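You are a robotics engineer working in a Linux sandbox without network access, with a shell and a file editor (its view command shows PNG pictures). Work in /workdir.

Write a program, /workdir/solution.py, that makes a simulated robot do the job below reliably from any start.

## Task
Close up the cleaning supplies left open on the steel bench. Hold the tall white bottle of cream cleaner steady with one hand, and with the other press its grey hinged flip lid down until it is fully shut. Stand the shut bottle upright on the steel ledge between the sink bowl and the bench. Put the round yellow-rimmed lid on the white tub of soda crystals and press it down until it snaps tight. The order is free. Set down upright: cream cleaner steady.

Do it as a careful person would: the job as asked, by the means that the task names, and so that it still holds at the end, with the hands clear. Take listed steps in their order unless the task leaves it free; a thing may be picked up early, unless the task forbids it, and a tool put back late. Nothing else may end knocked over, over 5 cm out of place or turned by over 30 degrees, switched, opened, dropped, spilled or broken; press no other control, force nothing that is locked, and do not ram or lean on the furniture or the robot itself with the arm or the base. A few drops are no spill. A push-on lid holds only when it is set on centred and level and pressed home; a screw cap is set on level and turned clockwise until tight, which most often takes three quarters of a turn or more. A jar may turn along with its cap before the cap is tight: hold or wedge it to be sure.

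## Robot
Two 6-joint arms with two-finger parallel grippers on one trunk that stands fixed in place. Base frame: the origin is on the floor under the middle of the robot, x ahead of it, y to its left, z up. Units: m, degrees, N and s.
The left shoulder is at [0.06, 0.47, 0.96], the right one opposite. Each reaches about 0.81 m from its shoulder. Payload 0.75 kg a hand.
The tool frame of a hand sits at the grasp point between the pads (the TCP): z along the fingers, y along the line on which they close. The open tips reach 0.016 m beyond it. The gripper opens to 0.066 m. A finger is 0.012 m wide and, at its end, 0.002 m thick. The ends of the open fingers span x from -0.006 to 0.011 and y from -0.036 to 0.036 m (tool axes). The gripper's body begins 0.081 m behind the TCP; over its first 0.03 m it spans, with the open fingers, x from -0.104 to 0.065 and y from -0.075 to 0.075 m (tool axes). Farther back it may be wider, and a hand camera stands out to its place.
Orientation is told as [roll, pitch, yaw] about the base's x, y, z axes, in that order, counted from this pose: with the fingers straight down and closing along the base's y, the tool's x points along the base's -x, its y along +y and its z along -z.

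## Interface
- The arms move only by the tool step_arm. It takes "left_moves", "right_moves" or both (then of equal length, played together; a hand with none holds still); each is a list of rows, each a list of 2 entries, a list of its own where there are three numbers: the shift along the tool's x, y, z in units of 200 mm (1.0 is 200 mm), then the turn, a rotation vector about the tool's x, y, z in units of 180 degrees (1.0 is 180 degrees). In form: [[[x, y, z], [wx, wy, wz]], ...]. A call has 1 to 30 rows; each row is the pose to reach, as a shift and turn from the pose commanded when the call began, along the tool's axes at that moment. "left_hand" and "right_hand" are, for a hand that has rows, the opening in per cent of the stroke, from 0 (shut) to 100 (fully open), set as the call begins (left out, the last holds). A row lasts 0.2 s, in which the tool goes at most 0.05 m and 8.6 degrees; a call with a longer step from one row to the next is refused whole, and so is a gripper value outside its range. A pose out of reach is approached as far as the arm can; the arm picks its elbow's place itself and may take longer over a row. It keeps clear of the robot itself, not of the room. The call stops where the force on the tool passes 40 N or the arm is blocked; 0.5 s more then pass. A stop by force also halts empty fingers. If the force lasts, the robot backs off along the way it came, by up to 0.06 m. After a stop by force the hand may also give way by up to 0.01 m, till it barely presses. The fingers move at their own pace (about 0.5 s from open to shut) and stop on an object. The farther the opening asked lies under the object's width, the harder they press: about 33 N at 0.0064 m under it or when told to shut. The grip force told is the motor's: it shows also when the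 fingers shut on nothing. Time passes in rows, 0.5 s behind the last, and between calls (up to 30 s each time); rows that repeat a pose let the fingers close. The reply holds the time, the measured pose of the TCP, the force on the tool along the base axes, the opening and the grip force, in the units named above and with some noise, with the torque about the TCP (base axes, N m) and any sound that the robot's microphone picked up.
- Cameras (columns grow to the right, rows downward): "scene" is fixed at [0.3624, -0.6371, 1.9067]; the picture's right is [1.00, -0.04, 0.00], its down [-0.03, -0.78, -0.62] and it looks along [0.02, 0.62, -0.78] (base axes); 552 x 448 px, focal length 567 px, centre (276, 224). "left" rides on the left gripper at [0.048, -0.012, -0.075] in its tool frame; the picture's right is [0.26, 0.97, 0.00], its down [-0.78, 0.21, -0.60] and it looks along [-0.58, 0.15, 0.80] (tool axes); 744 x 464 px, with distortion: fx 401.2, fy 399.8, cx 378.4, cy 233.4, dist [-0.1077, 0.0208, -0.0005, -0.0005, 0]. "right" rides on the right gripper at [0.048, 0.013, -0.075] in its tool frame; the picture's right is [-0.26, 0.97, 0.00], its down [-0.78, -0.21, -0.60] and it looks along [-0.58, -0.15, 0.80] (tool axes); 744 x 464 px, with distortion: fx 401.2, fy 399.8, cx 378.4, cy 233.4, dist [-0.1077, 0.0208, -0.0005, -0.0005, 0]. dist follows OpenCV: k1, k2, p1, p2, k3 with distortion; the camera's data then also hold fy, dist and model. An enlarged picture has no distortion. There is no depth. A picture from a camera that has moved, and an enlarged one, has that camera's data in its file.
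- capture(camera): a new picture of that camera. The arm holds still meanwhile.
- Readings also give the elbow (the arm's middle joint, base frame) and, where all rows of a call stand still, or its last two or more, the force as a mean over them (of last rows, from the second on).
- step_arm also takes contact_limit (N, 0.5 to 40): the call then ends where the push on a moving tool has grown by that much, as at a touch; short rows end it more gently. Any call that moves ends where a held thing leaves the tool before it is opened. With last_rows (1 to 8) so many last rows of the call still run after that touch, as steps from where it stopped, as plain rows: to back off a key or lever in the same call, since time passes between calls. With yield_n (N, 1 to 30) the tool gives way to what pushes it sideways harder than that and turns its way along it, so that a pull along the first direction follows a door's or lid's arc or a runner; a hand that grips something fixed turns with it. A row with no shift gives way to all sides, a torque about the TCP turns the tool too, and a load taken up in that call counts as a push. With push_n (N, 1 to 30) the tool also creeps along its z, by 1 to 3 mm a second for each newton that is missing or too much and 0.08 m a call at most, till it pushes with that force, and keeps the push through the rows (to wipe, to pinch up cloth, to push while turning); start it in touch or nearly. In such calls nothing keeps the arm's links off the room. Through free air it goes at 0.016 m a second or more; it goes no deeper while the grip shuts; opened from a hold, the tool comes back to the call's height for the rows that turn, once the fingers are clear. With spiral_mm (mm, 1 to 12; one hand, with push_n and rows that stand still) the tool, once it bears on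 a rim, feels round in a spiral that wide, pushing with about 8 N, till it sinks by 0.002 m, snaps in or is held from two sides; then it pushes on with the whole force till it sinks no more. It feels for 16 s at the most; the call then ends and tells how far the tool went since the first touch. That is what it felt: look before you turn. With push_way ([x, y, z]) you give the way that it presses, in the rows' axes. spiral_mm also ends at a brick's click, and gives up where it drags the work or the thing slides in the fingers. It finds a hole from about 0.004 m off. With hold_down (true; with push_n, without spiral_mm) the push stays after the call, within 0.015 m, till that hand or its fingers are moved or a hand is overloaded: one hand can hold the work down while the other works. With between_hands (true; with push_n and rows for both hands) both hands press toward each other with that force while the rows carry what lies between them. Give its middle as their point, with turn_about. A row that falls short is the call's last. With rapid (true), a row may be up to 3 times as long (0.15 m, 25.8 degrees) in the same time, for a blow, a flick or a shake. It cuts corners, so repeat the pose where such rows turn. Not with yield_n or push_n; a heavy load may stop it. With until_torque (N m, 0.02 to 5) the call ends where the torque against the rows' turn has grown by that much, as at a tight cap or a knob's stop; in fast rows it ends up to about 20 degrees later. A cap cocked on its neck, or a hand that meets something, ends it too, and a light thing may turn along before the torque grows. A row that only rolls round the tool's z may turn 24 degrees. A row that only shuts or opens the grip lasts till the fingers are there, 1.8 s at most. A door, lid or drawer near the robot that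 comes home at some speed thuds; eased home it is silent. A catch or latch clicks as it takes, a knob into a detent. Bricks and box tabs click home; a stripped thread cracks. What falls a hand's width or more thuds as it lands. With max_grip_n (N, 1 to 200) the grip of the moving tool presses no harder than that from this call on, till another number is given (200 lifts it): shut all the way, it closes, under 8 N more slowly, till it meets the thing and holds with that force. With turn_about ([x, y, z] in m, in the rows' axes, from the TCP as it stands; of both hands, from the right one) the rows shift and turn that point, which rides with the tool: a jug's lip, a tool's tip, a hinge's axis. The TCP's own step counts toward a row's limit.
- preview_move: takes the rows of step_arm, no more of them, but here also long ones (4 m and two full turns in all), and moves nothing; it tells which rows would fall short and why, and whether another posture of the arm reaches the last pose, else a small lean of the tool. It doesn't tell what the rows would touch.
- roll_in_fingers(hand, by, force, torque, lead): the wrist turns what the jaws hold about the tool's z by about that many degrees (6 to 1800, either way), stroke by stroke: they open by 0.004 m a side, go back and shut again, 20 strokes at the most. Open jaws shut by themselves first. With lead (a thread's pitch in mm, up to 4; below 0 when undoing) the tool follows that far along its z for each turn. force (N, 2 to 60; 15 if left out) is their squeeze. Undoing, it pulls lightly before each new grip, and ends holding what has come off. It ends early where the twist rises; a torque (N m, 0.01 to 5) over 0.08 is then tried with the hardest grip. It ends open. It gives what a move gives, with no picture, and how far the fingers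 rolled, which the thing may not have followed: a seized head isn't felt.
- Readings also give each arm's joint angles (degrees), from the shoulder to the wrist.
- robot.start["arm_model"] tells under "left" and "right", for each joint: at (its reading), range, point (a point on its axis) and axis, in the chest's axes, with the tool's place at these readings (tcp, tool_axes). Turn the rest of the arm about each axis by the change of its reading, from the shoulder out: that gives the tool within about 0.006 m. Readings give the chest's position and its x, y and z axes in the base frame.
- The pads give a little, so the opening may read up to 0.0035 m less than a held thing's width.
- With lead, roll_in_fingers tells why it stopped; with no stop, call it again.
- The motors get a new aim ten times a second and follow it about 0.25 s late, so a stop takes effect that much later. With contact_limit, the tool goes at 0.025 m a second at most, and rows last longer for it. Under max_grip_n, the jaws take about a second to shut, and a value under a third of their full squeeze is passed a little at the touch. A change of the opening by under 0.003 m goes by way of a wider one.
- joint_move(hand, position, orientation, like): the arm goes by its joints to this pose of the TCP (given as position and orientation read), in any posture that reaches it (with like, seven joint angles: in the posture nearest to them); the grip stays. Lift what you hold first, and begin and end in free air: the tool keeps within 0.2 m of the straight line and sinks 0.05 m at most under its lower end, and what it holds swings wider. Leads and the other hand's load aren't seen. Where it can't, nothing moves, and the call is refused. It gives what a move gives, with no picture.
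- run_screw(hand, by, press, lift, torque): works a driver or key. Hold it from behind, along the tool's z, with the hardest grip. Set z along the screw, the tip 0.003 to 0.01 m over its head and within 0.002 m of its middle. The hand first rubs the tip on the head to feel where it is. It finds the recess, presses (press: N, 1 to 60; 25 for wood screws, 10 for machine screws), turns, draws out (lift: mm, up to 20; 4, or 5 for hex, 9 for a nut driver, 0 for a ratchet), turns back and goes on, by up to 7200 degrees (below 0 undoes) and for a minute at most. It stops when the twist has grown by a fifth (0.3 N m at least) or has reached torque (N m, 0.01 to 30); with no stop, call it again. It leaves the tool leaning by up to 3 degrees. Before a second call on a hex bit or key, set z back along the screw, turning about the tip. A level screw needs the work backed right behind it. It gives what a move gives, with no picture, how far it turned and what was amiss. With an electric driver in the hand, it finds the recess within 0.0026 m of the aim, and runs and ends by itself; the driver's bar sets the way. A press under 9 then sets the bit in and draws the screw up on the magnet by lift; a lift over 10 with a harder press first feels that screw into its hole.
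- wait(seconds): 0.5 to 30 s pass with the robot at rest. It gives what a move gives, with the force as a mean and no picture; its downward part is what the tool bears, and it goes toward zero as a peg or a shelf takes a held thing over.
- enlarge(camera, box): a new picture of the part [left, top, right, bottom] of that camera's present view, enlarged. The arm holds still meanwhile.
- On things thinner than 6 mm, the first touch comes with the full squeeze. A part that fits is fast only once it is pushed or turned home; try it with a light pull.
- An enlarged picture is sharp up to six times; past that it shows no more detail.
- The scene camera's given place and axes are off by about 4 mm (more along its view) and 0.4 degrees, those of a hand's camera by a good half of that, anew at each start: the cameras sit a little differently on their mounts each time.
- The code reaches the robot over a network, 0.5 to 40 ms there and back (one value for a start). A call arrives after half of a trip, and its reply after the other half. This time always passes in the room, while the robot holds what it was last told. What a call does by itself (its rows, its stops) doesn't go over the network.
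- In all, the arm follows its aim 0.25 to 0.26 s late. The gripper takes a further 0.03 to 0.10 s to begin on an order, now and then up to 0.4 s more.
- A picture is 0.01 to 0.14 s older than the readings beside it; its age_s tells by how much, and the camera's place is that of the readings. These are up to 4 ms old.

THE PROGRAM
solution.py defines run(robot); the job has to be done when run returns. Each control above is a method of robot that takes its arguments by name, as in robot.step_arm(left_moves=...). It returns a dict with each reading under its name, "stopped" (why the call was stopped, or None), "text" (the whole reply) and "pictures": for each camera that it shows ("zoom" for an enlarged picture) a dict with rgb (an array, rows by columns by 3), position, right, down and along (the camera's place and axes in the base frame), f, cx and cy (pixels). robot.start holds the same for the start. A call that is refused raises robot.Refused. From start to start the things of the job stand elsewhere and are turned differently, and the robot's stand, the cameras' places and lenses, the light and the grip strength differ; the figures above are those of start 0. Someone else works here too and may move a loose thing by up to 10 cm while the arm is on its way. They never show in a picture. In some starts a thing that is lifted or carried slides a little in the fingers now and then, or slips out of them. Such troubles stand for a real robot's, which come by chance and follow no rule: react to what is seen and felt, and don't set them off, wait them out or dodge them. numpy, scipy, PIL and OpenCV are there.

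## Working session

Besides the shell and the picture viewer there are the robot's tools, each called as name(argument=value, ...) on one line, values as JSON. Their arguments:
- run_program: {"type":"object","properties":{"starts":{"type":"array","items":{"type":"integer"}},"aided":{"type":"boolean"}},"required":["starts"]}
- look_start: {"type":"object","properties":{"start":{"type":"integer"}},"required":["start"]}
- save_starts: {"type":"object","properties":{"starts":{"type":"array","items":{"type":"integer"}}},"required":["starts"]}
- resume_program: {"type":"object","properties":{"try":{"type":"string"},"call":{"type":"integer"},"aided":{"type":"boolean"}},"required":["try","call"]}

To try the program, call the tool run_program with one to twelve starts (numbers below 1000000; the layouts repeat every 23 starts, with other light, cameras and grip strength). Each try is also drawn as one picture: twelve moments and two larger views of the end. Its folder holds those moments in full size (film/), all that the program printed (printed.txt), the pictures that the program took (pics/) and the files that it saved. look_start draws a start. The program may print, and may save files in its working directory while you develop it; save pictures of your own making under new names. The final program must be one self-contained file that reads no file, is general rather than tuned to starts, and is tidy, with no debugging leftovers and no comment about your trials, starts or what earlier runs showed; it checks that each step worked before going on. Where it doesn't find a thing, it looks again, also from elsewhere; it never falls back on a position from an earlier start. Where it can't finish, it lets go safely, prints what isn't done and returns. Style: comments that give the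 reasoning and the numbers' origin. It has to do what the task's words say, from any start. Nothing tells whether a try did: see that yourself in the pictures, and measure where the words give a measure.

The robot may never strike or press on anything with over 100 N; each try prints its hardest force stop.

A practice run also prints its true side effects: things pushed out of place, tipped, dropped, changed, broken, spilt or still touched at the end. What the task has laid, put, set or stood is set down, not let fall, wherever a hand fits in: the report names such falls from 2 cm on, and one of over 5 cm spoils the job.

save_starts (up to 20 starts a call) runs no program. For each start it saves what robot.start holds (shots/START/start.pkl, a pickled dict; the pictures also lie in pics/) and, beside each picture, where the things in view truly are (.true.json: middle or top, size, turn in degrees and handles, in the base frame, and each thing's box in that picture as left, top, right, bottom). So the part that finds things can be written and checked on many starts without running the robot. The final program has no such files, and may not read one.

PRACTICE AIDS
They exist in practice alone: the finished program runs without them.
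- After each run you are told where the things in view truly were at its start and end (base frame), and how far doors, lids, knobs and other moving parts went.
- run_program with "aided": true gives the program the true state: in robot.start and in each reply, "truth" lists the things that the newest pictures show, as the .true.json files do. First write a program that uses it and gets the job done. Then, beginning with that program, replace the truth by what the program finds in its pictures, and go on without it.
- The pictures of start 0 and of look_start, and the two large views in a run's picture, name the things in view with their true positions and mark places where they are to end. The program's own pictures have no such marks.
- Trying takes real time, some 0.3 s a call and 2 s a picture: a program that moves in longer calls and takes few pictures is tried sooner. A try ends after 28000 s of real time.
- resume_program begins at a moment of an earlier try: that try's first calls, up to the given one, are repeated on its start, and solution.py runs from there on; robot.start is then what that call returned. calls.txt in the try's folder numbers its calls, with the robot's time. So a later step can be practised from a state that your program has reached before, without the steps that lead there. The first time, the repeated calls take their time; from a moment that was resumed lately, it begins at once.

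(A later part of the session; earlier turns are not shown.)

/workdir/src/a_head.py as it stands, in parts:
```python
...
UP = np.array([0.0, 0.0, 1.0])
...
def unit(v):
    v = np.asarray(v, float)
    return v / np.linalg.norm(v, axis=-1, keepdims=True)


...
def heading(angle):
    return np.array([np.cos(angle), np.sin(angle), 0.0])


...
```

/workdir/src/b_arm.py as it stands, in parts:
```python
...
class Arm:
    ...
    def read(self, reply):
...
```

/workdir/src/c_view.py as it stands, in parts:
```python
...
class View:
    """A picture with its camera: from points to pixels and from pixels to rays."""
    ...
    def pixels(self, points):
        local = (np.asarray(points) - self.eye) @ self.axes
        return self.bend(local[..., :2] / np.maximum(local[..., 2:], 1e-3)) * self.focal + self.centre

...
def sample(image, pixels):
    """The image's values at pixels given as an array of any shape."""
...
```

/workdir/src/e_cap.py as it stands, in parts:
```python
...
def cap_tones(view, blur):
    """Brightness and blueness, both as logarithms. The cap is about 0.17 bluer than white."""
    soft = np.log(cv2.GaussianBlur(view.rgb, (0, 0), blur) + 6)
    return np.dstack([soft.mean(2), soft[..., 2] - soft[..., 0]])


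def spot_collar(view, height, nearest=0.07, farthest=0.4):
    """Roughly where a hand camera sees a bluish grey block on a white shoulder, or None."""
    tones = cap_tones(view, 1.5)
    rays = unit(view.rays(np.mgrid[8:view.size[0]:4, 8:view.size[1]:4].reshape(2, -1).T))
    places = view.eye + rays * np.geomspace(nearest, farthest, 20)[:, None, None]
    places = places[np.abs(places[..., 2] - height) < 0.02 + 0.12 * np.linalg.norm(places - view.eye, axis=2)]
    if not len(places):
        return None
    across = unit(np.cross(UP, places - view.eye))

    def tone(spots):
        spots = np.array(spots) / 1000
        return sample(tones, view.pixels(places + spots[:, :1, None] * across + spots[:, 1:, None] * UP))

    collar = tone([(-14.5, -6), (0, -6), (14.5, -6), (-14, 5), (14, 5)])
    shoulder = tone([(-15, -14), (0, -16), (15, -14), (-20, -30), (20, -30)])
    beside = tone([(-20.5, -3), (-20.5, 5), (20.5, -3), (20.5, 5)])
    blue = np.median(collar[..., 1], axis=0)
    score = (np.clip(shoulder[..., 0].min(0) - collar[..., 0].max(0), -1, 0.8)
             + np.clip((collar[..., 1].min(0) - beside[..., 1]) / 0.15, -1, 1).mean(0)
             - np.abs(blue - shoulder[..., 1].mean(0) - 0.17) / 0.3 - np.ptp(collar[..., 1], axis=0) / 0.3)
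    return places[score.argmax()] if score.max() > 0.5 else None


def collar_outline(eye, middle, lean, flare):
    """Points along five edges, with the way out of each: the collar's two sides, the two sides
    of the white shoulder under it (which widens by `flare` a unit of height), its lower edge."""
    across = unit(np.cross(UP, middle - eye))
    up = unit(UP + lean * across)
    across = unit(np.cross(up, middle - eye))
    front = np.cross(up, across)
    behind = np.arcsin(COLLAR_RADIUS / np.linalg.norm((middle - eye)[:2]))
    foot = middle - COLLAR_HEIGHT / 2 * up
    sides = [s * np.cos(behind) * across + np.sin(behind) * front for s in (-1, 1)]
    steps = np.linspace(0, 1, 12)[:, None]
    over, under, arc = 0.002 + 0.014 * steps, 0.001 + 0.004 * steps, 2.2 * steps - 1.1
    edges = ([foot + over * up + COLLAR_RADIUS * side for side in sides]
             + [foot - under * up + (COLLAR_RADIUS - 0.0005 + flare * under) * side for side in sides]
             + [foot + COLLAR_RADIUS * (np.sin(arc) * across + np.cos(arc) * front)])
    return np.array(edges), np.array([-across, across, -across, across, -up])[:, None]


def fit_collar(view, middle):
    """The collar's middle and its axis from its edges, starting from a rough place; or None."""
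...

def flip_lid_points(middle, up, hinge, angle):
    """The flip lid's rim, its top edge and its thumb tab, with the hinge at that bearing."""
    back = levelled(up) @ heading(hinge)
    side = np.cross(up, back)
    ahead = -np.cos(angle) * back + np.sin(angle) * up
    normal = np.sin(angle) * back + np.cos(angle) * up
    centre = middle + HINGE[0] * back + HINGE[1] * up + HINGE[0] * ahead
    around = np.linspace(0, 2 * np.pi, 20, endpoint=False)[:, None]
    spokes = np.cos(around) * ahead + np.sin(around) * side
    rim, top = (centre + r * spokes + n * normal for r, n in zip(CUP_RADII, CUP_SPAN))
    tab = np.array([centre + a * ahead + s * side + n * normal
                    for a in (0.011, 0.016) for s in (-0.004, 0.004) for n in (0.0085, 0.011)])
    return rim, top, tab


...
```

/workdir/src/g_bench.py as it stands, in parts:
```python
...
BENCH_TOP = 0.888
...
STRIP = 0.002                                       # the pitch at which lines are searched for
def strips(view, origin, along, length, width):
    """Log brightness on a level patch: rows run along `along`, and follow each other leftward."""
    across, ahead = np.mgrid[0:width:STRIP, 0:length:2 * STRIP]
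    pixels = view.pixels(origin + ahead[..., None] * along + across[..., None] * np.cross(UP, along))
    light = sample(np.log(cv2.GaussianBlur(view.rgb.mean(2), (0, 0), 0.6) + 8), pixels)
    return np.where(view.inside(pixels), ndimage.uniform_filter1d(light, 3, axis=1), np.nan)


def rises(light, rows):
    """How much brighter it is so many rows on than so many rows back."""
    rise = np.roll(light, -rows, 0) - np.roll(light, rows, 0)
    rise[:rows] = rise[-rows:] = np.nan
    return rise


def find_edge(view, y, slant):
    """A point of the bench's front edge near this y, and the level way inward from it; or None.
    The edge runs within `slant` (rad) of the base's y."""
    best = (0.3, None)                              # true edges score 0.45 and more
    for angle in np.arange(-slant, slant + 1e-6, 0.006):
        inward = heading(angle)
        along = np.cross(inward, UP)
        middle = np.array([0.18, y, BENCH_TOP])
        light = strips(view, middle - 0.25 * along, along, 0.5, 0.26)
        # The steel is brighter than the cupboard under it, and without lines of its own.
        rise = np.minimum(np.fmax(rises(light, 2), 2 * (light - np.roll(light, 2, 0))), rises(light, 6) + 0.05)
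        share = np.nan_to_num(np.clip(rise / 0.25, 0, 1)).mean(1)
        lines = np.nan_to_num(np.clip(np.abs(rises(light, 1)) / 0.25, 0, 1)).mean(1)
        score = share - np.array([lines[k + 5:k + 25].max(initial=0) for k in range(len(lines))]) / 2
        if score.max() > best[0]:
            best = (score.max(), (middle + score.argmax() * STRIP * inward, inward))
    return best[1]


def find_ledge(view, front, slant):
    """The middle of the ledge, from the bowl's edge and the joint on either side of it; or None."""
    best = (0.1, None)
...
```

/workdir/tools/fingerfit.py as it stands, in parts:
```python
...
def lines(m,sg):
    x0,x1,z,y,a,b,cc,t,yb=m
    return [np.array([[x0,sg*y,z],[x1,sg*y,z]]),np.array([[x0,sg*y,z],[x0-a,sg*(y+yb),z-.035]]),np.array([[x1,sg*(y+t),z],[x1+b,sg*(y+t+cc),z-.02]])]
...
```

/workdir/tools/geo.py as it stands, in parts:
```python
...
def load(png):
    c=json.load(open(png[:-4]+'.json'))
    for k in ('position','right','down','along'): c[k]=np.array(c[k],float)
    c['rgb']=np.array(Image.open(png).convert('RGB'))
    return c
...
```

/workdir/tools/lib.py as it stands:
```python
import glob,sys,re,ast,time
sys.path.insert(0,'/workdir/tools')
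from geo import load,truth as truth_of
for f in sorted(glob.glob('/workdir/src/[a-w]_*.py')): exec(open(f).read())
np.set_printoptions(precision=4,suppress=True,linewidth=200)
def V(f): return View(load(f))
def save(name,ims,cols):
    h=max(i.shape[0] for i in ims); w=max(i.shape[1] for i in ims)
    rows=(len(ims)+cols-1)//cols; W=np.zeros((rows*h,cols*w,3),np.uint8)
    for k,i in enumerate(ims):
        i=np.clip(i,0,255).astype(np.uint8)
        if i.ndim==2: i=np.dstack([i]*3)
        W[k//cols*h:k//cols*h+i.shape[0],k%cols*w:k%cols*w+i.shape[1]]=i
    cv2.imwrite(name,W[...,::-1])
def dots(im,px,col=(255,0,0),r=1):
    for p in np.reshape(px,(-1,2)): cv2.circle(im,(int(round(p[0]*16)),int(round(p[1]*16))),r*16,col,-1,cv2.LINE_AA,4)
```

View /workdir/view/a.png

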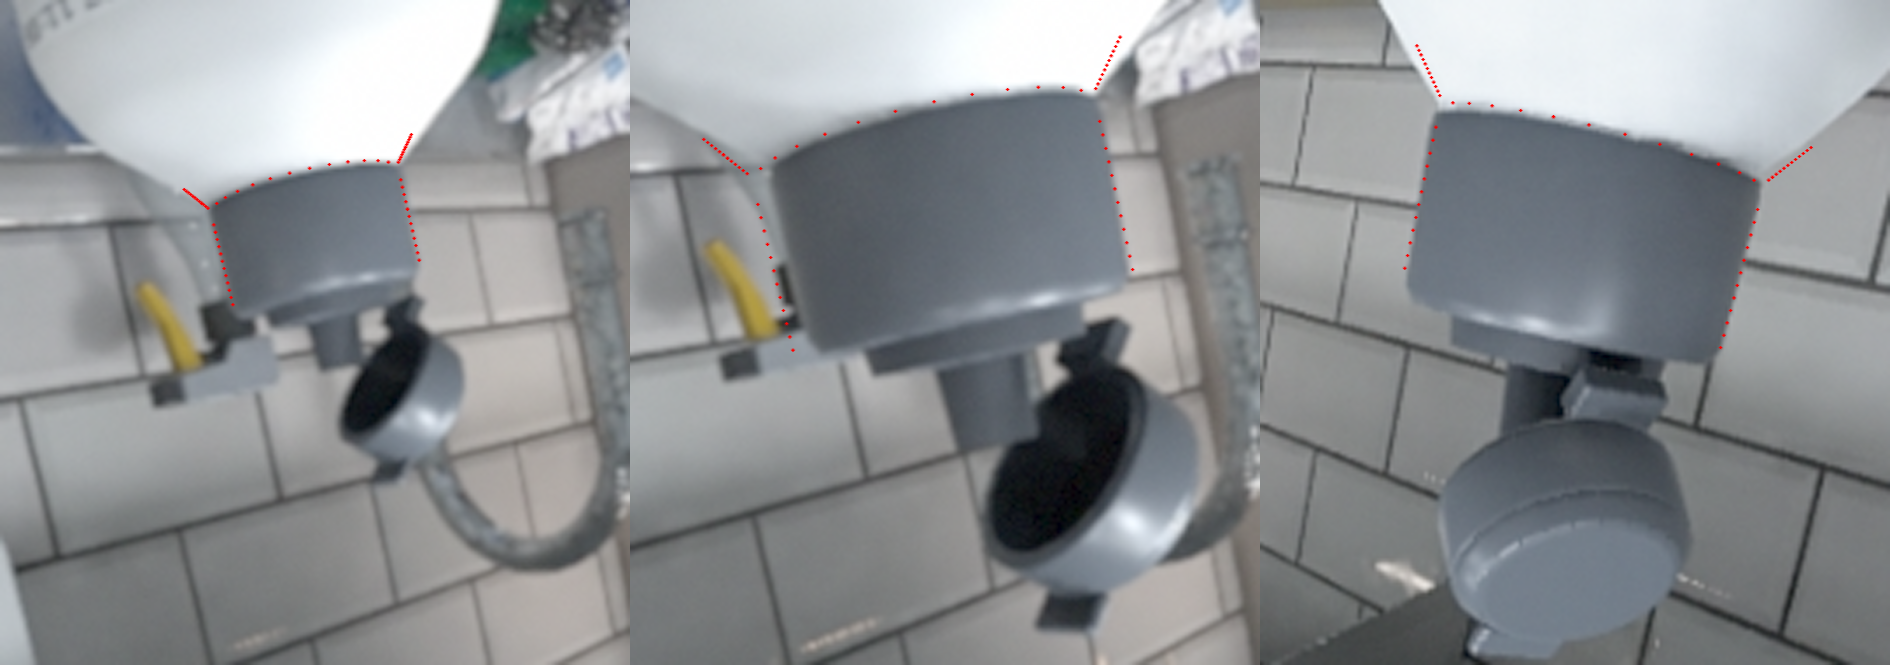

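View /workdir/view/b.png

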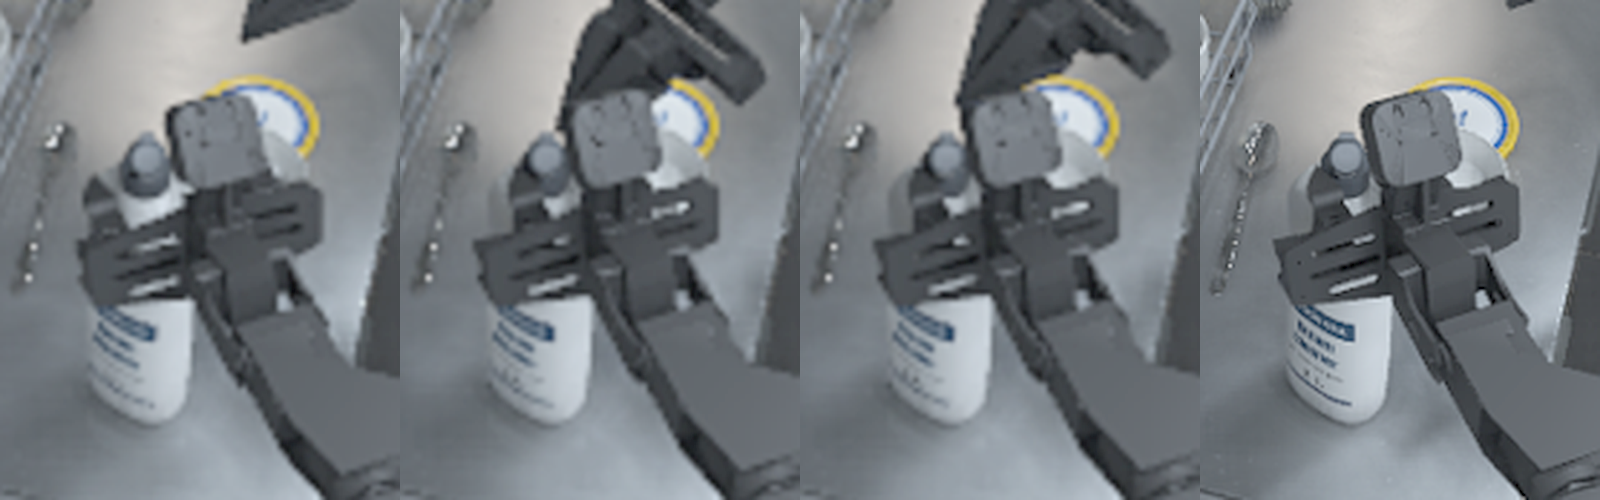

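```bash
cd /workdir && python - <<'E'
s=open('src/g_bench.py').read()
s=s.replace("light = strips(view, middle - 0.25 * along, along, 0.5, 0.26)","light = strips(view, middle - 0.25 * along, along, 0.5, 0.34)")
s=s.replace('''        # The steel is brighter than the cupboard under it, and without lines of its own.
''','''        # The steel is brighter than the cupboard under it, and has no lines of its own for 0.11 m.
        # That tells it from the robot's table, which ends less far in front of it.
''')
s=s.replace("score = share - np.array([lines[k + 5:k + 25].max(initial=0) for k in range(len(lines))]) / 2","score = np.array([share[k] - lines[k + 5:k + 55].max() for k in range(len(lines) - 40)])")
s=s.replace("    return best[1]\n\n\ndef find_ledge","    log('edge', round(best[0], 2), best[1] and best[1][0])  #dbg\n    return best[1]\n\n\ndef find_ledge")
open('src/g_bench.py','w').write(s)
E
cat > /tmp/t.py <<'E'
exec(open('tools/lib.py').read())
def log(*x): print(*x,end=' ')
import re
fs=sorted(glob.glob('runs/023_*/pics/003_right.png'))+[f'runs/026_start0/pics/{k}_right.png' for k in ('004','051','061','072','082','093')]+['runs/026_start4/pics/004_right.png']
for f in fs:
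    s=int(re.search(r'start(\d+)',f).group(1)); L=[t for t in truth_of(s) if t['name']=='lid'] if isinstance(truth_of(s),list) else [truth_of(s)['lid']]
    print(f,round(L[0]['centre'][0]-.135,3),end=' '); find_edge(V(f),-0.3,0.12); print()
E
python /tmp/t.py
```

```text
runs/023_start0/pics/003_right.png 0.335 edge 0.47 [ 0.324  -0.3035  0.888 ] 
runs/023_start11/pics/003_right.png 0.335 edge 0.38 [ 0.3438 -0.3079  0.888 ] 
runs/023_start12/pics/003_right.png 0.235 edge 0.62 [ 0.238  -0.3017  0.888 ] 
runs/023_start17/pics/003_right.png 0.335 edge 0.36 [ 0.3536 -0.3115  0.888 ] 
runs/023_start18/pics/003_right.png 0.235 edge 0.7 [ 0.232  -0.3003  0.888 ] 
runs/023_start2/pics/003_right.png 0.285 edge 0.46 [ 0.2899 -0.304   0.888 ] 
runs/023_start20/pics/003_right.png 0.285 edge 0.44 [ 0.284  -0.3019  0.888 ] 
runs/023_start22/pics/003_right.png 0.285 edge 0.45 [ 0.2737 -0.3079  0.888 ] 
runs/023_start26/pics/003_right.png 0.235 edge 0.67 [ 0.244  -0.2985  0.888 ] 
runs/023_start5/pics/003_right.png 0.335 edge 0.48 [ 0.3279 -0.3062  0.888 ] 
runs/023_start7/pics/003_right.png 0.335 edge 0.49 [ 0.3417 -0.3097  0.888 ] 
runs/023_start9/pics/003_right.png 0.285 edge 0.49 [ 0.2938 -0.3068  0.888 ] 
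runs/026_start0/pics/004_right.png 0.335 edge 0.42 [ 0.322  -0.3017  0.888 ] 
runs/026_start0/pics/051_right.png 0.335 edge 0.47 [ 0.324  -0.3035  0.888 ] 
runs/026_start0/pics/061_right.png 0.335 edge 0.5 [ 0.324  -0.3035  0.888 ] 
runs/026_start0/pics/072_right.png 0.335 edge 0.3 [ 0.32   -0.3017  0.888 ] 
runs/026_start0/pics/082_right.png 0.335 edge 0.3 None 
runs/026_start0/pics/093_right.png 0.335 edge 0.54 [ 0.324  -0.3026  0.888 ] 
runs/026_start4/pics/004_right.png 0.235 edge 0.7 [ 0.222  -0.2995  0.888 ] 
```

```bash
cd /workdir && cat > /tmp/t.py <<'E'
exec(open('tools/lib.py').read())
import re
def prof(view,y,slant,wl):
    P=[]
    for angle in np.arange(-slant, slant + 1e-6, 0.006):
        inward = heading(angle); along = np.cross(inward, UP); middle = np.array([0.18, y, BENCH_TOP])
        light = strips(view, middle - 0.25 * along, along, 0.5, 0.34)
        rise = np.minimum(np.fmax(rises(light, 2), 2 * (light - np.roll(light, 2, 0))), rises(light, 6) + 0.05)
        share = np.nan_to_num(np.clip(rise / 0.25, 0, 1)).mean(1)
        lines = np.nan_to_num(np.clip(np.abs(rises(light, 1)) / 0.25, 0, 1)).mean(1)
        P.append([share[k] - wl*lines[k + 5:k + 55].max() for k in range(len(lines) - 40)])
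    return np.max(P,0)
fs=sorted(glob.glob('runs/023_*/pics/003_right.png'))+[f'runs/026_start0/pics/{k}_right.png' for k in ('004','051','061','072','082','093')]+['runs/026_start4/pics/004_right.png']
for f in fs:
    s=int(re.search(r'start(\d+)',f).group(1)); L=[t for t in truth_of(s) if t['name']=='lid'] if isinstance(truth_of(s),list) else [truth_of(s)['lid']]
    e=L[0]['centre'][0]-.135; print(f,round(e,3),end=' ')
    for wl in (0.5,0.75,1):
        p=prof(V(f),-0.3,0.12,wl); x=0.18+STRIP*np.arange(len(p)); near=np.abs(x-e)<0.025
        k=np.argmax(np.where(near,-9,p)); print('| %.2f vs %.2f at %+.3f'%(p[near].max(),p[k],x[k]-e),end=' ')
    print()
E
python /tmp/t.py
```

```text
runs/023_start0/pics/003_right.png 0.335 | 0.60 vs 0.42 at -0.089 | 0.53 vs 0.28 at -0.089 | 0.47 vs 0.14 at -0.089 
runs/023_start11/pics/003_right.png 0.335 | 0.56 vs 0.31 at -0.073 | 0.47 vs 0.19 at -0.073 | 0.38 vs 0.07 at -0.073 
runs/023_start12/pics/003_right.png 0.235 | 0.76 vs 0.16 at +0.025 | 0.69 vs 0.09 at +0.025 | 0.62 vs 0.02 at +0.025 
runs/023_start17/pics/003_right.png 0.335 | 0.55 vs 0.23 at -0.051 | 0.45 vs 0.10 at -0.061 | 0.36 vs -0.00 at -0.063 
runs/023_start18/pics/003_right.png 0.235 | 0.85 vs 0.16 at -0.029 | 0.77 vs 0.07 at +0.093 | 0.70 vs 0.03 at +0.187 
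runs/023_start2/pics/003_right.png 0.285 | 0.59 vs 0.25 at -0.027 | 0.52 vs 0.11 at -0.027 | 0.46 vs 0.04 at +0.105 
runs/023_start20/pics/003_right.png 0.285 | 0.56 vs 0.32 at -0.033 | 0.50 vs 0.16 at -0.039 | 0.44 vs 0.08 at +0.101 
runs/023_start22/pics/003_right.png 0.285 | 0.57 vs 0.50 at -0.035 | 0.51 vs 0.40 at -0.033 | 0.45 vs 0.31 at -0.033 
runs/023_start26/pics/003_right.png 0.235 | 0.84 vs 0.21 at -0.027 | 0.75 vs 0.10 at +0.029 | 0.67 vs 0.03 at +0.029 
runs/023_start5/pics/003_right.png 0.335 | 0.61 vs 0.45 at -0.083 | 0.54 vs 0.32 at -0.083 | 0.48 vs 0.20 at -0.083 
runs/023_start7/pics/003_right.png 0.335 | 0.61 vs 0.33 at -0.077 | 0.55 vs 0.20 at -0.077 | 0.49 vs 0.07 at -0.077 
runs/023_start9/pics/003_right.png 0.285 | 0.63 vs 0.24 at +0.109 | 0.56 vs 0.18 at +0.109 | 0.49 vs 0.11 at +0.109 
runs/026_start0/pics/004_right.png 0.335 | 0.55 vs 0.42 at -0.089 | 0.48 vs 0.27 at -0.089 | 0.42 vs 0.13 at -0.091 
runs/026_start0/pics/051_right.png 0.335 | 0.60 vs 0.43 at -0.089 | 0.54 vs 0.29 at -0.089 | 0.47 vs 0.14 at -0.089 
runs/026_start0/pics/061_right.png 0.335 | 0.63 vs 0.40 at -0.089 | 0.57 vs 0.25 at -0.089 | 0.50 vs 0.11 at -0.093 
runs/026_start0/pics/072_right.png 0.335 | 0.45 vs 0.45 at -0.087 | 0.37 vs 0.32 at -0.087 | 0.30 vs 0.20 at -0.087 
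runs/026_start0/pics/082_right.png 0.335 | 0.41 vs 0.46 at -0.087 | 0.33 vs 0.33 at -0.087 | 0.25 vs 0.21 at -0.089 
runs/026_start0/pics/093_right.png 0.335 | 0.65 vs 0.42 at -0.089 | 0.59 vs 0.27 at -0.091 | 0.54 vs 0.14 at -0.091 
runs/026_start4/pics/004_right.png 0.235 | 0.85 vs 0.22 at -0.027 | 0.77 vs 0.13 at +0.087 | 0.70 vs 0.07 at +0.089 
```

```bash
cd /workdir && python - <<'E'
s=open('src/g_bench.py').read()
i=s.index('def find_edge'); j=s.index('def find_ledge')
s=s[:i]+'''def find_edge(view, y, slant):
    """The x of the bench's front edge at this y, or None. The edge runs within `slant` (rad) of
    the base's y."""
    scores, nearest = [], 0.18
    for angle in np.arange(-slant, slant + 1e-6, 0.006):
        along = np.cross(heading(angle), UP)
        light = strips(view, np.array([nearest, y, BENCH_TOP]) - 0.25 * along, along, 0.5, 0.34)
        # The steel is brighter than the cupboard under it, and has no lines of its own for 0.11 m.
        rise = np.minimum(np.fmax(rises(light, 2), 2 * (light - np.roll(light, 2, 0))), rises(light, 6) + 0.05)
        share = np.nan_to_num(np.clip(rise / 0.25, 0, 1)).mean(1)
        lines = np.nan_to_num(np.clip(np.abs(rises(light, 1)) / 0.25, 0, 1)).mean(1)
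        scores.append([share[k] - lines[k + 5:k + 55].max() for k in range(len(lines) - 40)])
    score = np.max(scores, axis=0)
    # Marks on the steel score under 0.12. The robot's own table may score more, but it ends
    # nearer, so the farthest edge is the one.
    edges = np.flatnonzero((score > 0.22) & (score == ndimage.maximum_filter1d(score, 19)))
    log("edges", nearest + STRIP * edges, score[edges])  #dbg
    return nearest + STRIP * edges[-1] if len(edges) else None


'''+s[j:]
open('src/g_bench.py','w').write(s)

s=open('src/e_cap.py').read()
i=s.index('def spot_collar'); j=s.index('def collar_outline')
s=s[:i]+'''def spot_collar(view, height, farthest):
    """Roughly where a hand camera sees a bluish grey block on a white shoulder, or None."""
    tones = cap_tones(view, 1.0)

    def scores(places, slack):
        """`slack` (mm) keeps the probes off the edges, as long as the places lie far apart."""
        across = unit(np.cross(UP, places - view.eye))

        def tone(spots):
            spots = np.array(spots) / 1000
            return sample(tones, view.pixels(places + spots[:, :1, None] * across + spots[:, 1:, None] * UP))

        inner, outer = 15 - slack, 19 + slack
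        collar = tone([(-inner, slack - 8), (0, slack - 8), (inner, slack - 8), (-inner, 5), (inner, 5)])
        shoulder = tone([(-inner, -13 - slack), (0, -15 - slack), (inner, -13 - slack), (-20, -30), (20, -30)])
        beside = tone([(-outer, -3), (-outer, 5), (outer, -3), (outer, 5)])
        blue = np.median(collar[..., 1], axis=0)
        return (np.clip(shoulder[..., 0].min(0) - collar[..., 0].max(0), -1, 0.8)
                + np.clip((collar[..., 1].min(0) - beside[..., 1]) / 0.15, -1, 1).mean(0)
                - np.abs(blue - shoulder[..., 1].mean(0) - 0.17) / 0.3 - np.ptp(collar[..., 1], axis=0) / 0.3)

    rays = unit(view.rays(np.mgrid[8:view.size[0]:4, 8:view.size[1]:4].reshape(2, -1).T))
    places = view.eye + rays * np.geomspace(0.07, farthest, 20)[:, None, None]
    # The camera's tilt may be told wrong by 0.12 rad.
    places = places[np.abs(places[..., 2] - height) < 0.02 + 0.12 * np.linalg.norm(places - view.eye, axis=2)]
    if not len(places):
        return None
    likely = places[np.argsort(-scores(places, 3))[:30]] - view.eye
    nudges = np.mgrid[-2:3, -2:3, -5:6].reshape(3, -1).T * [0.003, 0.003, 0.03]
    sideways = unit(np.cross(UP, likely))[:, None] * nudges[:, :1] + UP * nudges[:, 1:2]
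    places = (likely[:, None] + np.linalg.norm(likely, axis=1)[:, None, None] * sideways) * (1 + nudges[:, 2:])
    places = view.eye + places.reshape(-1, 3)
    score = scores(places, 0.5)
    log("  spot", round(score.max(), 2), places[score.argmax()])  #dbg
    return places[score.argmax()] if score.max() > 0.5 else None


'''+s[j:]
open('src/e_cap.py','w').write(s)
E
cat tools/captest.py | head -40
```

```text
import sys,glob,pickle,time
sys.path.insert(0,'/workdir')
exec(''.join(open(f).read() for f in sorted(glob.glob('/workdir/src/[a-e]_*.py'))))
from PIL import Image
np.set_printoptions(precision=1,suppress=True,linewidth=200)
tiles=[]
H=np.radians(np.arange(0,360,7.5)); A=np.radians([0,10,20,30,40,45,50,55,60,70,85])
import geo
EX=[dict(pic=geo.load('runs/016_start4/pics/012_right.png'),side='right',C=np.array([0.4,0.021,1.163]),hinge=np.radians(106))]
for f in ['']+sorted(glob.glob('runs/014_*/caps.pkl')):
    for x in pickle.load(open(f,'rb')) if f else EX:
        v=View(x['pic']); t=time.time()
        c=spot_collar(v,1.163); t1=time.time()
        r=None if c is None else fit_collar(v,c); t2=time.time()
        im=v.rgb.copy()
        if r is None: print(f[9:16],x['side'],'none',c); m=x['C'] if c is None else c
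        else:
            m,up=r
            s=flip_lid_scores(v,m,up,H,A); i,j=np.unravel_index(s.argmax(),s.shape)
            far=np.abs(wrap(H-H[i]))>0.6
            print(f[9:16],x['side'],'d %.0f'%(1000*np.linalg.norm(m-v.eye)),'spot',(c-m)*1000,'err',(m-x['C'])*1000,'lean %.1f'%np.degrees(np.arccos(up[2])),'hinge err %.0f'%np.degrees(wrap(H[i]-x['hinge'])),'ang %.0f'%np.degrees(A[j]),'score %.2f other %.2f'%(s.max(),s[far].max()),'t %.2f %.2f %.2f'%(t1-t,t2-t1,time.time()-t2))
        u=v.pixels(m+0.012*UP); w=0.04*400/np.linalg.norm(m-v.eye); k=300/(2*w)
        M=np.array([[-k,0,150+k*u[0]],[0,-k,150+k*u[1]]]); im=cv2.warpAffine(255*(im/255)**0.6,M,(300,300))
        if r is not None:
            pts=np.concatenate([collar_outline(v.eye,m,up@unit(np.cross(UP,m-v.eye)),0.8)[0].reshape(-1,3),*flip_lid_points(m,up,x['hinge'],np.radians(50))])
            for q in v.pixels(pts): cv2.circle(im,tuple(np.round(M@np.r_[q,1]).astype(int)),1,(255,0,0),-1)
        tiles.append(im)
W=np.vstack([np.hstack(tiles[i:i+6]) for i in range(0,30,6)])
Image.fromarray(W.astype('uint8')).save('view/m.png')
```

```bash
cd /workdir && cat > /tmp/t.py <<'E'
exec(open('tools/lib.py').read())
import pickle
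np.set_printoptions(precision=0,suppress=True)
def log(*x): print(x[1],end=' ')
EX=[dict(pic=load(f),C=np.array(c)) for f,c in [('runs/026_start0/pics/009_left.png',[.472,-.05,1.163]),('runs/026_start0/pics/011_left.png',[.472,-.05,1.163]),('runs/026_start4/pics/009_left.png',[.4,.021,1.163]),('runs/026_start4/pics/016_right.png',[.4,.021,1.163])]]
for f in sorted(glob.glob('runs/014_*/caps.pkl')): EX+=pickle.load(open(f,'rb'))
for x in EX:
    v=View(x['pic']); t=time.time(); c=spot_collar(v,1.163,0.7); t=time.time()-t
    r=None if c is None else fit_collar(v,c)
    d=lambda p: None if p is None else round(1000*(np.linalg.norm(p-v.eye)-np.linalg.norm(x['C']-v.eye)))
    print('d',round(np.linalg.norm(x['C']-v.eye),2),'spot',d(c),'fit',d(r and r[0]),'err',r and 1000*(r[0]-x['C']),'t %.2f'%t)
E
python /tmp/t.py
```

```text
1.01 d 0.48 spot 82 fit 7 err [10.  0. -3.] t 0.60
1.09 d 0.48 spot 67 fit 8 err [ 8. -2. -4.] t 0.36
1.53 d 0.38 spot 35 fit -3 err [-3.  3. -6.] t 0.33
1.39 d 0.14 spot 24 fit -7 err [  2. -11.  -3.] t 0.73
1.66 d 0.22 spot 15 fit 1 err [-4. -4. -2.] t 0.67
1.59 d 0.15 spot 13 fit 0 err [-4. -3. -1.] t 0.55
1.67 d 0.23 spot 17 fit -2 err [-2. -2. -1.] t 0.47
1.65 d 0.15 spot 10 fit 2 err [-0.  3. -1.] t 0.61
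1.18 d 0.23 spot 37 fit 9 err [-10. -14.  -0.] t 0.55
1.1 d 0.15 spot 23 fit 7 err [-16. -15.  -1.] t 0.50
0.83 d 0.24 spot 2 fit 6 err [3. 5. 6.] t 0.57
1.08 d 0.16 spot -3 fit 5 err [3. 4. 2.] t 0.55
1.21 d 0.22 spot 13 fit 5 err [ 5. -3.  3.] t 0.49
1.26 d 0.15 spot 4 fit 5 err [ 4. -3.  2.] t 0.83
1.56 d 0.23 spot 5 fit -6 err [-5. -3. 15.] t 0.48
1.42 d 0.15 spot -3 fit -5 err [-1. -7. 14.] t 0.49
1.54 d 0.23 spot 24 fit -2 err [  6.   9. -10.] t 0.48
1.39 d 0.14 spot 10 fit 1 err [11.  8. -9.] t 0.62
1.57 d 0.25 spot 21 fit 0 err [-3.  2.  7.] t 0.49
1.58 d 0.15 spot 12 fit -2 err [-7.  4.  5.] t 0.50
0.58 d 0.26 spot -158 fit None err None t 0.76
1.41 d 0.15 spot 16 fit -1 err [-2.  0.  7.] t 0.56
1.52 d 0.23 spot 14 fit 0 err [ 5. -5.  7.] t 0.49
1.39 d 0.15 spot 83 fit None err None t 0.85
1.65 d 0.25 spot 36 fit 4 err [  6.   2. -13.] t 0.48
1.57 d 0.15 spot 26 fit 6 err [ 10.   2. -10.] t 0.51
1.54 d 0.21 spot 36 fit 0 err [ 1. -0. 15.] t 0.79
1.46 d 0.15 spot 27 fit 3 err [ 1.  1. 13.] t 0.47
1.57 d 0.24 spot 20 fit -5 err [-0.  6. -2.] t 0.46
1.66 d 0.15 spot 17 fit -4 err [ 1.  6. -4.] t 0.50
1.57 d 0.22 spot 25 fit 2 err [ 9. -7. -9.] t 0.70
1.4 d 0.15 spot 17 fit 2 err [ 9. -4. -5.] t 0.53
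1.59 d 0.22 spot 21 fit 0 err [-8. -6. -8.] t 0.58
1.56 d 0.15 spot 14 fit -2 err [-10.  -8.  -5.] t 0.56
1.41 d 0.21 spot 25 fit -8 err [-0. -9.  8.] t 0.46
1.22 d 0.15 spot 8 fit -4 err [ 2. -8.  5.] t 0.56
1.7 d 0.24 spot 25 fit 0 err [-3. -4. -2.] t 0.45
1.66 d 0.15 spot 14 fit 0 err [-5. -6. -4.] t 0.83
1.58 d 0.22 spot 11 fit -3 err [-1. -3.  2.] t 0.48
1.56 d 0.15 spot 8 fit -1 err [-1. -0.  1.] t 0.50
1.76 d 0.26 spot 26 fit 0 err [ 4.  5. -8.] t 0.50
1.65 d 0.15 spot 15 fit 1 err [ 6.  6. -5.] t 0.58
1.69 d 0.25 spot 28 fit -4 err [ -1.  -5. -11.] t 0.47
1.68 d 0.15 spot 18 fit -1 err [ -2.   0. -11.] t 0.47<string>:97: RuntimeWarning: invalid value encountered in divide
```

```bash
cd /workdir && python - <<'E'
s=open('src/e_cap.py').read()
i=s.index('def spot_collar'); j=s.index('def collar_outline')
s=s[:i]+'''def spot_collars(view, height, farthest):
    """Rough places where a hand camera sees a bluish grey block on a white shoulder, best first."""
    tones = cap_tones(view, 1.5)
    rays = unit(view.rays(np.mgrid[8:view.size[0]:4, 8:view.size[1]:4].reshape(2, -1).T))
    places = (view.eye + rays * np.geomspace(0.07, farthest, 24)[:, None, None]).reshape(-1, 3)
    distance = np.linalg.norm(places - view.eye, axis=1, keepdims=True)
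    # The camera's tilt may be told wrong by 0.12 rad.
    possible = np.abs(places[:, 2] - height) < 0.02 + 0.12 * distance[:, 0]
    places, distance = places[possible], distance[possible]
    across = unit(np.cross(UP, places - view.eye))
    slack = 2.5 * distance / view.focal[0]          # keeps the probes clear of the blurred edges

    def tone(spots):
        return sample(tones, view.pixels([places + x * across + z * UP for x, z in spots]))

    inner, outer, low = 0.0155 - slack, 0.0195 + slack, -0.013 - slack
    collar = tone([(-inner, -0.006), (0, -0.006), (inner, -0.006), (-inner, 0.005), (inner, 0.005)])
    shoulder = tone([(-0.015, low), (0, low - 0.002), (0.015, low), (-0.02, -0.03), (0.02, -0.03)])
    beside = tone([(-outer, -0.003), (-outer, 0.005), (outer, -0.003), (outer, 0.005)])
    blue = np.median(collar[..., 1], axis=0)
    score = (np.clip(shoulder[..., 0].min(0) - collar[..., 0].max(0), -1, 0.8)
             + np.clip((collar[..., 1].min(0) - beside[..., 1]) / 0.15, -1, 1).mean(0)
             - np.abs(blue - shoulder[..., 1].mean(0) - 0.17) / 0.3 - np.ptp(collar[..., 1], axis=0) / 0.3)
    for _ in range(4):
        if score.max(initial=0) < 0.4:
            return
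        best = score.argmax()
        log("  spot", round(score[best], 2), places[best])  #dbg
        yield places[best]
        score[np.linalg.norm(places - places[best], axis=1) < 0.15 * distance[best]] = 0


'''+s[j:]
s=s.replace('''def flip_lid_points(''','''def find_collar(view, height, farthest):
    fits = (fit_collar(view, place) for place in spot_collars(view, height, farthest))
    return next((found for found in fits if found is not None), None)


def flip_lid_points(''')
open('src/e_cap.py','w').write(s)
E
cat > /tmp/t.py <<'E'
exec(open('tools/lib.py').read())
import pickle
np.set_printoptions(precision=0,suppress=True)
def log(*x): print(x[1],round(1000*(np.linalg.norm(x[2]-v.eye)-np.linalg.norm(C-v.eye))),end=' ')
EX=[dict(pic=load(f),C=np.array(c)) for f,c in [('runs/026_start0/pics/009_left.png',[.472,-.05,1.163]),('runs/026_start0/pics/011_left.png',[.472,-.05,1.163]),('runs/026_start4/pics/009_left.png',[.4,.021,1.163]),('runs/026_start4/pics/016_right.png',[.4,.021,1.163])]]
for f in sorted(glob.glob('runs/014_*/caps.pkl')): EX+=pickle.load(open(f,'rb'))
for x in EX:
    v=View(x['pic']); C=x['C']; t=time.time(); r=find_collar(v,1.163,0.7); t=time.time()-t
    d=lambda p: None if p is None else round(1000*(np.linalg.norm(p-v.eye)-np.linalg.norm(x['C']-v.eye)))
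    print('d',round(np.linalg.norm(x['C']-v.eye),2),'fit',d(r and r[0]),'t %.2f'%t,end=' | ')
E
python /tmp/t.py
```

```text
1.23 41 d 0.48 fit 7 t 0.71 | 1.27 95 d 0.48 fit 8 t 0.51 | 1.59 46 d 0.38 fit -3 t 0.47 | 1.4 28 d 0.14 fit -7 t 1.16 | 1.59 8 d 0.22 fit 1 t 0.68 | 1.57 17 d 0.15 fit 0 t 0.68 | 1.7 31 d 0.23 fit -4 t 0.70 | 1.63 24 d 0.15 fit 2 t 0.98 | 1.25 51 d 0.23 fit 9 t 0.64 | 1.14 40 d 0.15 fit 7 t 1.64 | 1.0 -5 d 0.24 fit 5 t 0.64 | 1.07 -1 d 0.16 fit 5 t 0.89 | 1.27 42 d 0.22 fit 5 t 1.41 | 1.28 23 d 0.15 fit 5 t 0.69 | 1.56 29 d 0.23 fit -6 t 1.00 | 1.47 5 d 0.15 fit -5 t 0.88 | 1.56 25 d 0.23 fit -2 t 1.30 | 1.48 13 d 0.14 fit 1 t 0.76 | 1.56 35 d 0.25 fit 0 t 0.69 | 1.6 26 d 0.15 fit -2 t 1.31 | 0.61 -161 0.48 317 d 0.26 fit 229 t 1.01 | 1.41 25 d 0.15 fit -1 t 0.89 | 1.58 7 d 0.23 fit 0 t 0.74 | 1.39 22 d 0.15 fit -1 t 0.71 | 1.66 69 d 0.25 fit 3 t 0.77 | 1.6 25 d 0.15 fit 6 t 0.90 | 1.57 43 d 0.21 fit 0 t 0.71 | 1.44 39 d 0.15 fit 3 t 1.39 | 1.6 19 d 0.24 fit -5 t 0.70 | 1.66 23 d 0.15 fit -3 t 0.68 | 1.55 33 d 0.22 fit 2 t 0.79 | 1.36 22 d 0.15 fit 2 t 0.76 | 1.61 36 d 0.22 fit 0 t 0.76 | 1.55 20 d 0.15 fit -2 t 0.83 | 1.44 0 d 0.21 fit -8 t 0.67 | 1.32 -4 d 0.15 fit -4 t 0.69 | 1.68 19 d 0.24 fit 1 t 1.05 | 1.64 24 d 0.15 fit 0 t 0.80 | 1.54 35 d 0.22 fit -3 t 0.66 | 1.49 21 d 0.15 fit -1 t 0.92 | 1.72 28 d 0.26 fit 0 t 0.67 | 1.65 25 d 0.15 fit 1 t 0.67 | 1.68 31 d 0.25 fit -4 t 0.66 | 1.62 23 d 0.15 fit -1 t 0.72 | 
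```

```bash
cd /workdir && cat > /tmp/t.py <<'E'
exec(open('tools/lib.py').read())
import pickle
def log(*x): pass
EX=[]
for f in sorted(glob.glob('runs/014_*/caps.pkl')): EX+=[dict(x,f=f) for x in pickle.load(open(f,'rb'))]
x=EX[16]; print(x['f']); v=View(x['pic']); im=v.rgb.astype(np.uint8).copy()
dots(im,v.pixels(x['C']),(0,255,0),2)
for p in spot_collars(v,1.163,0.7): dots(im,v.pixels(p),(255,0,0),2)
save('view/a.png',[im],1)
E
python /tmp/t.py
```

```text
runs/014_start18/caps.pkl
```

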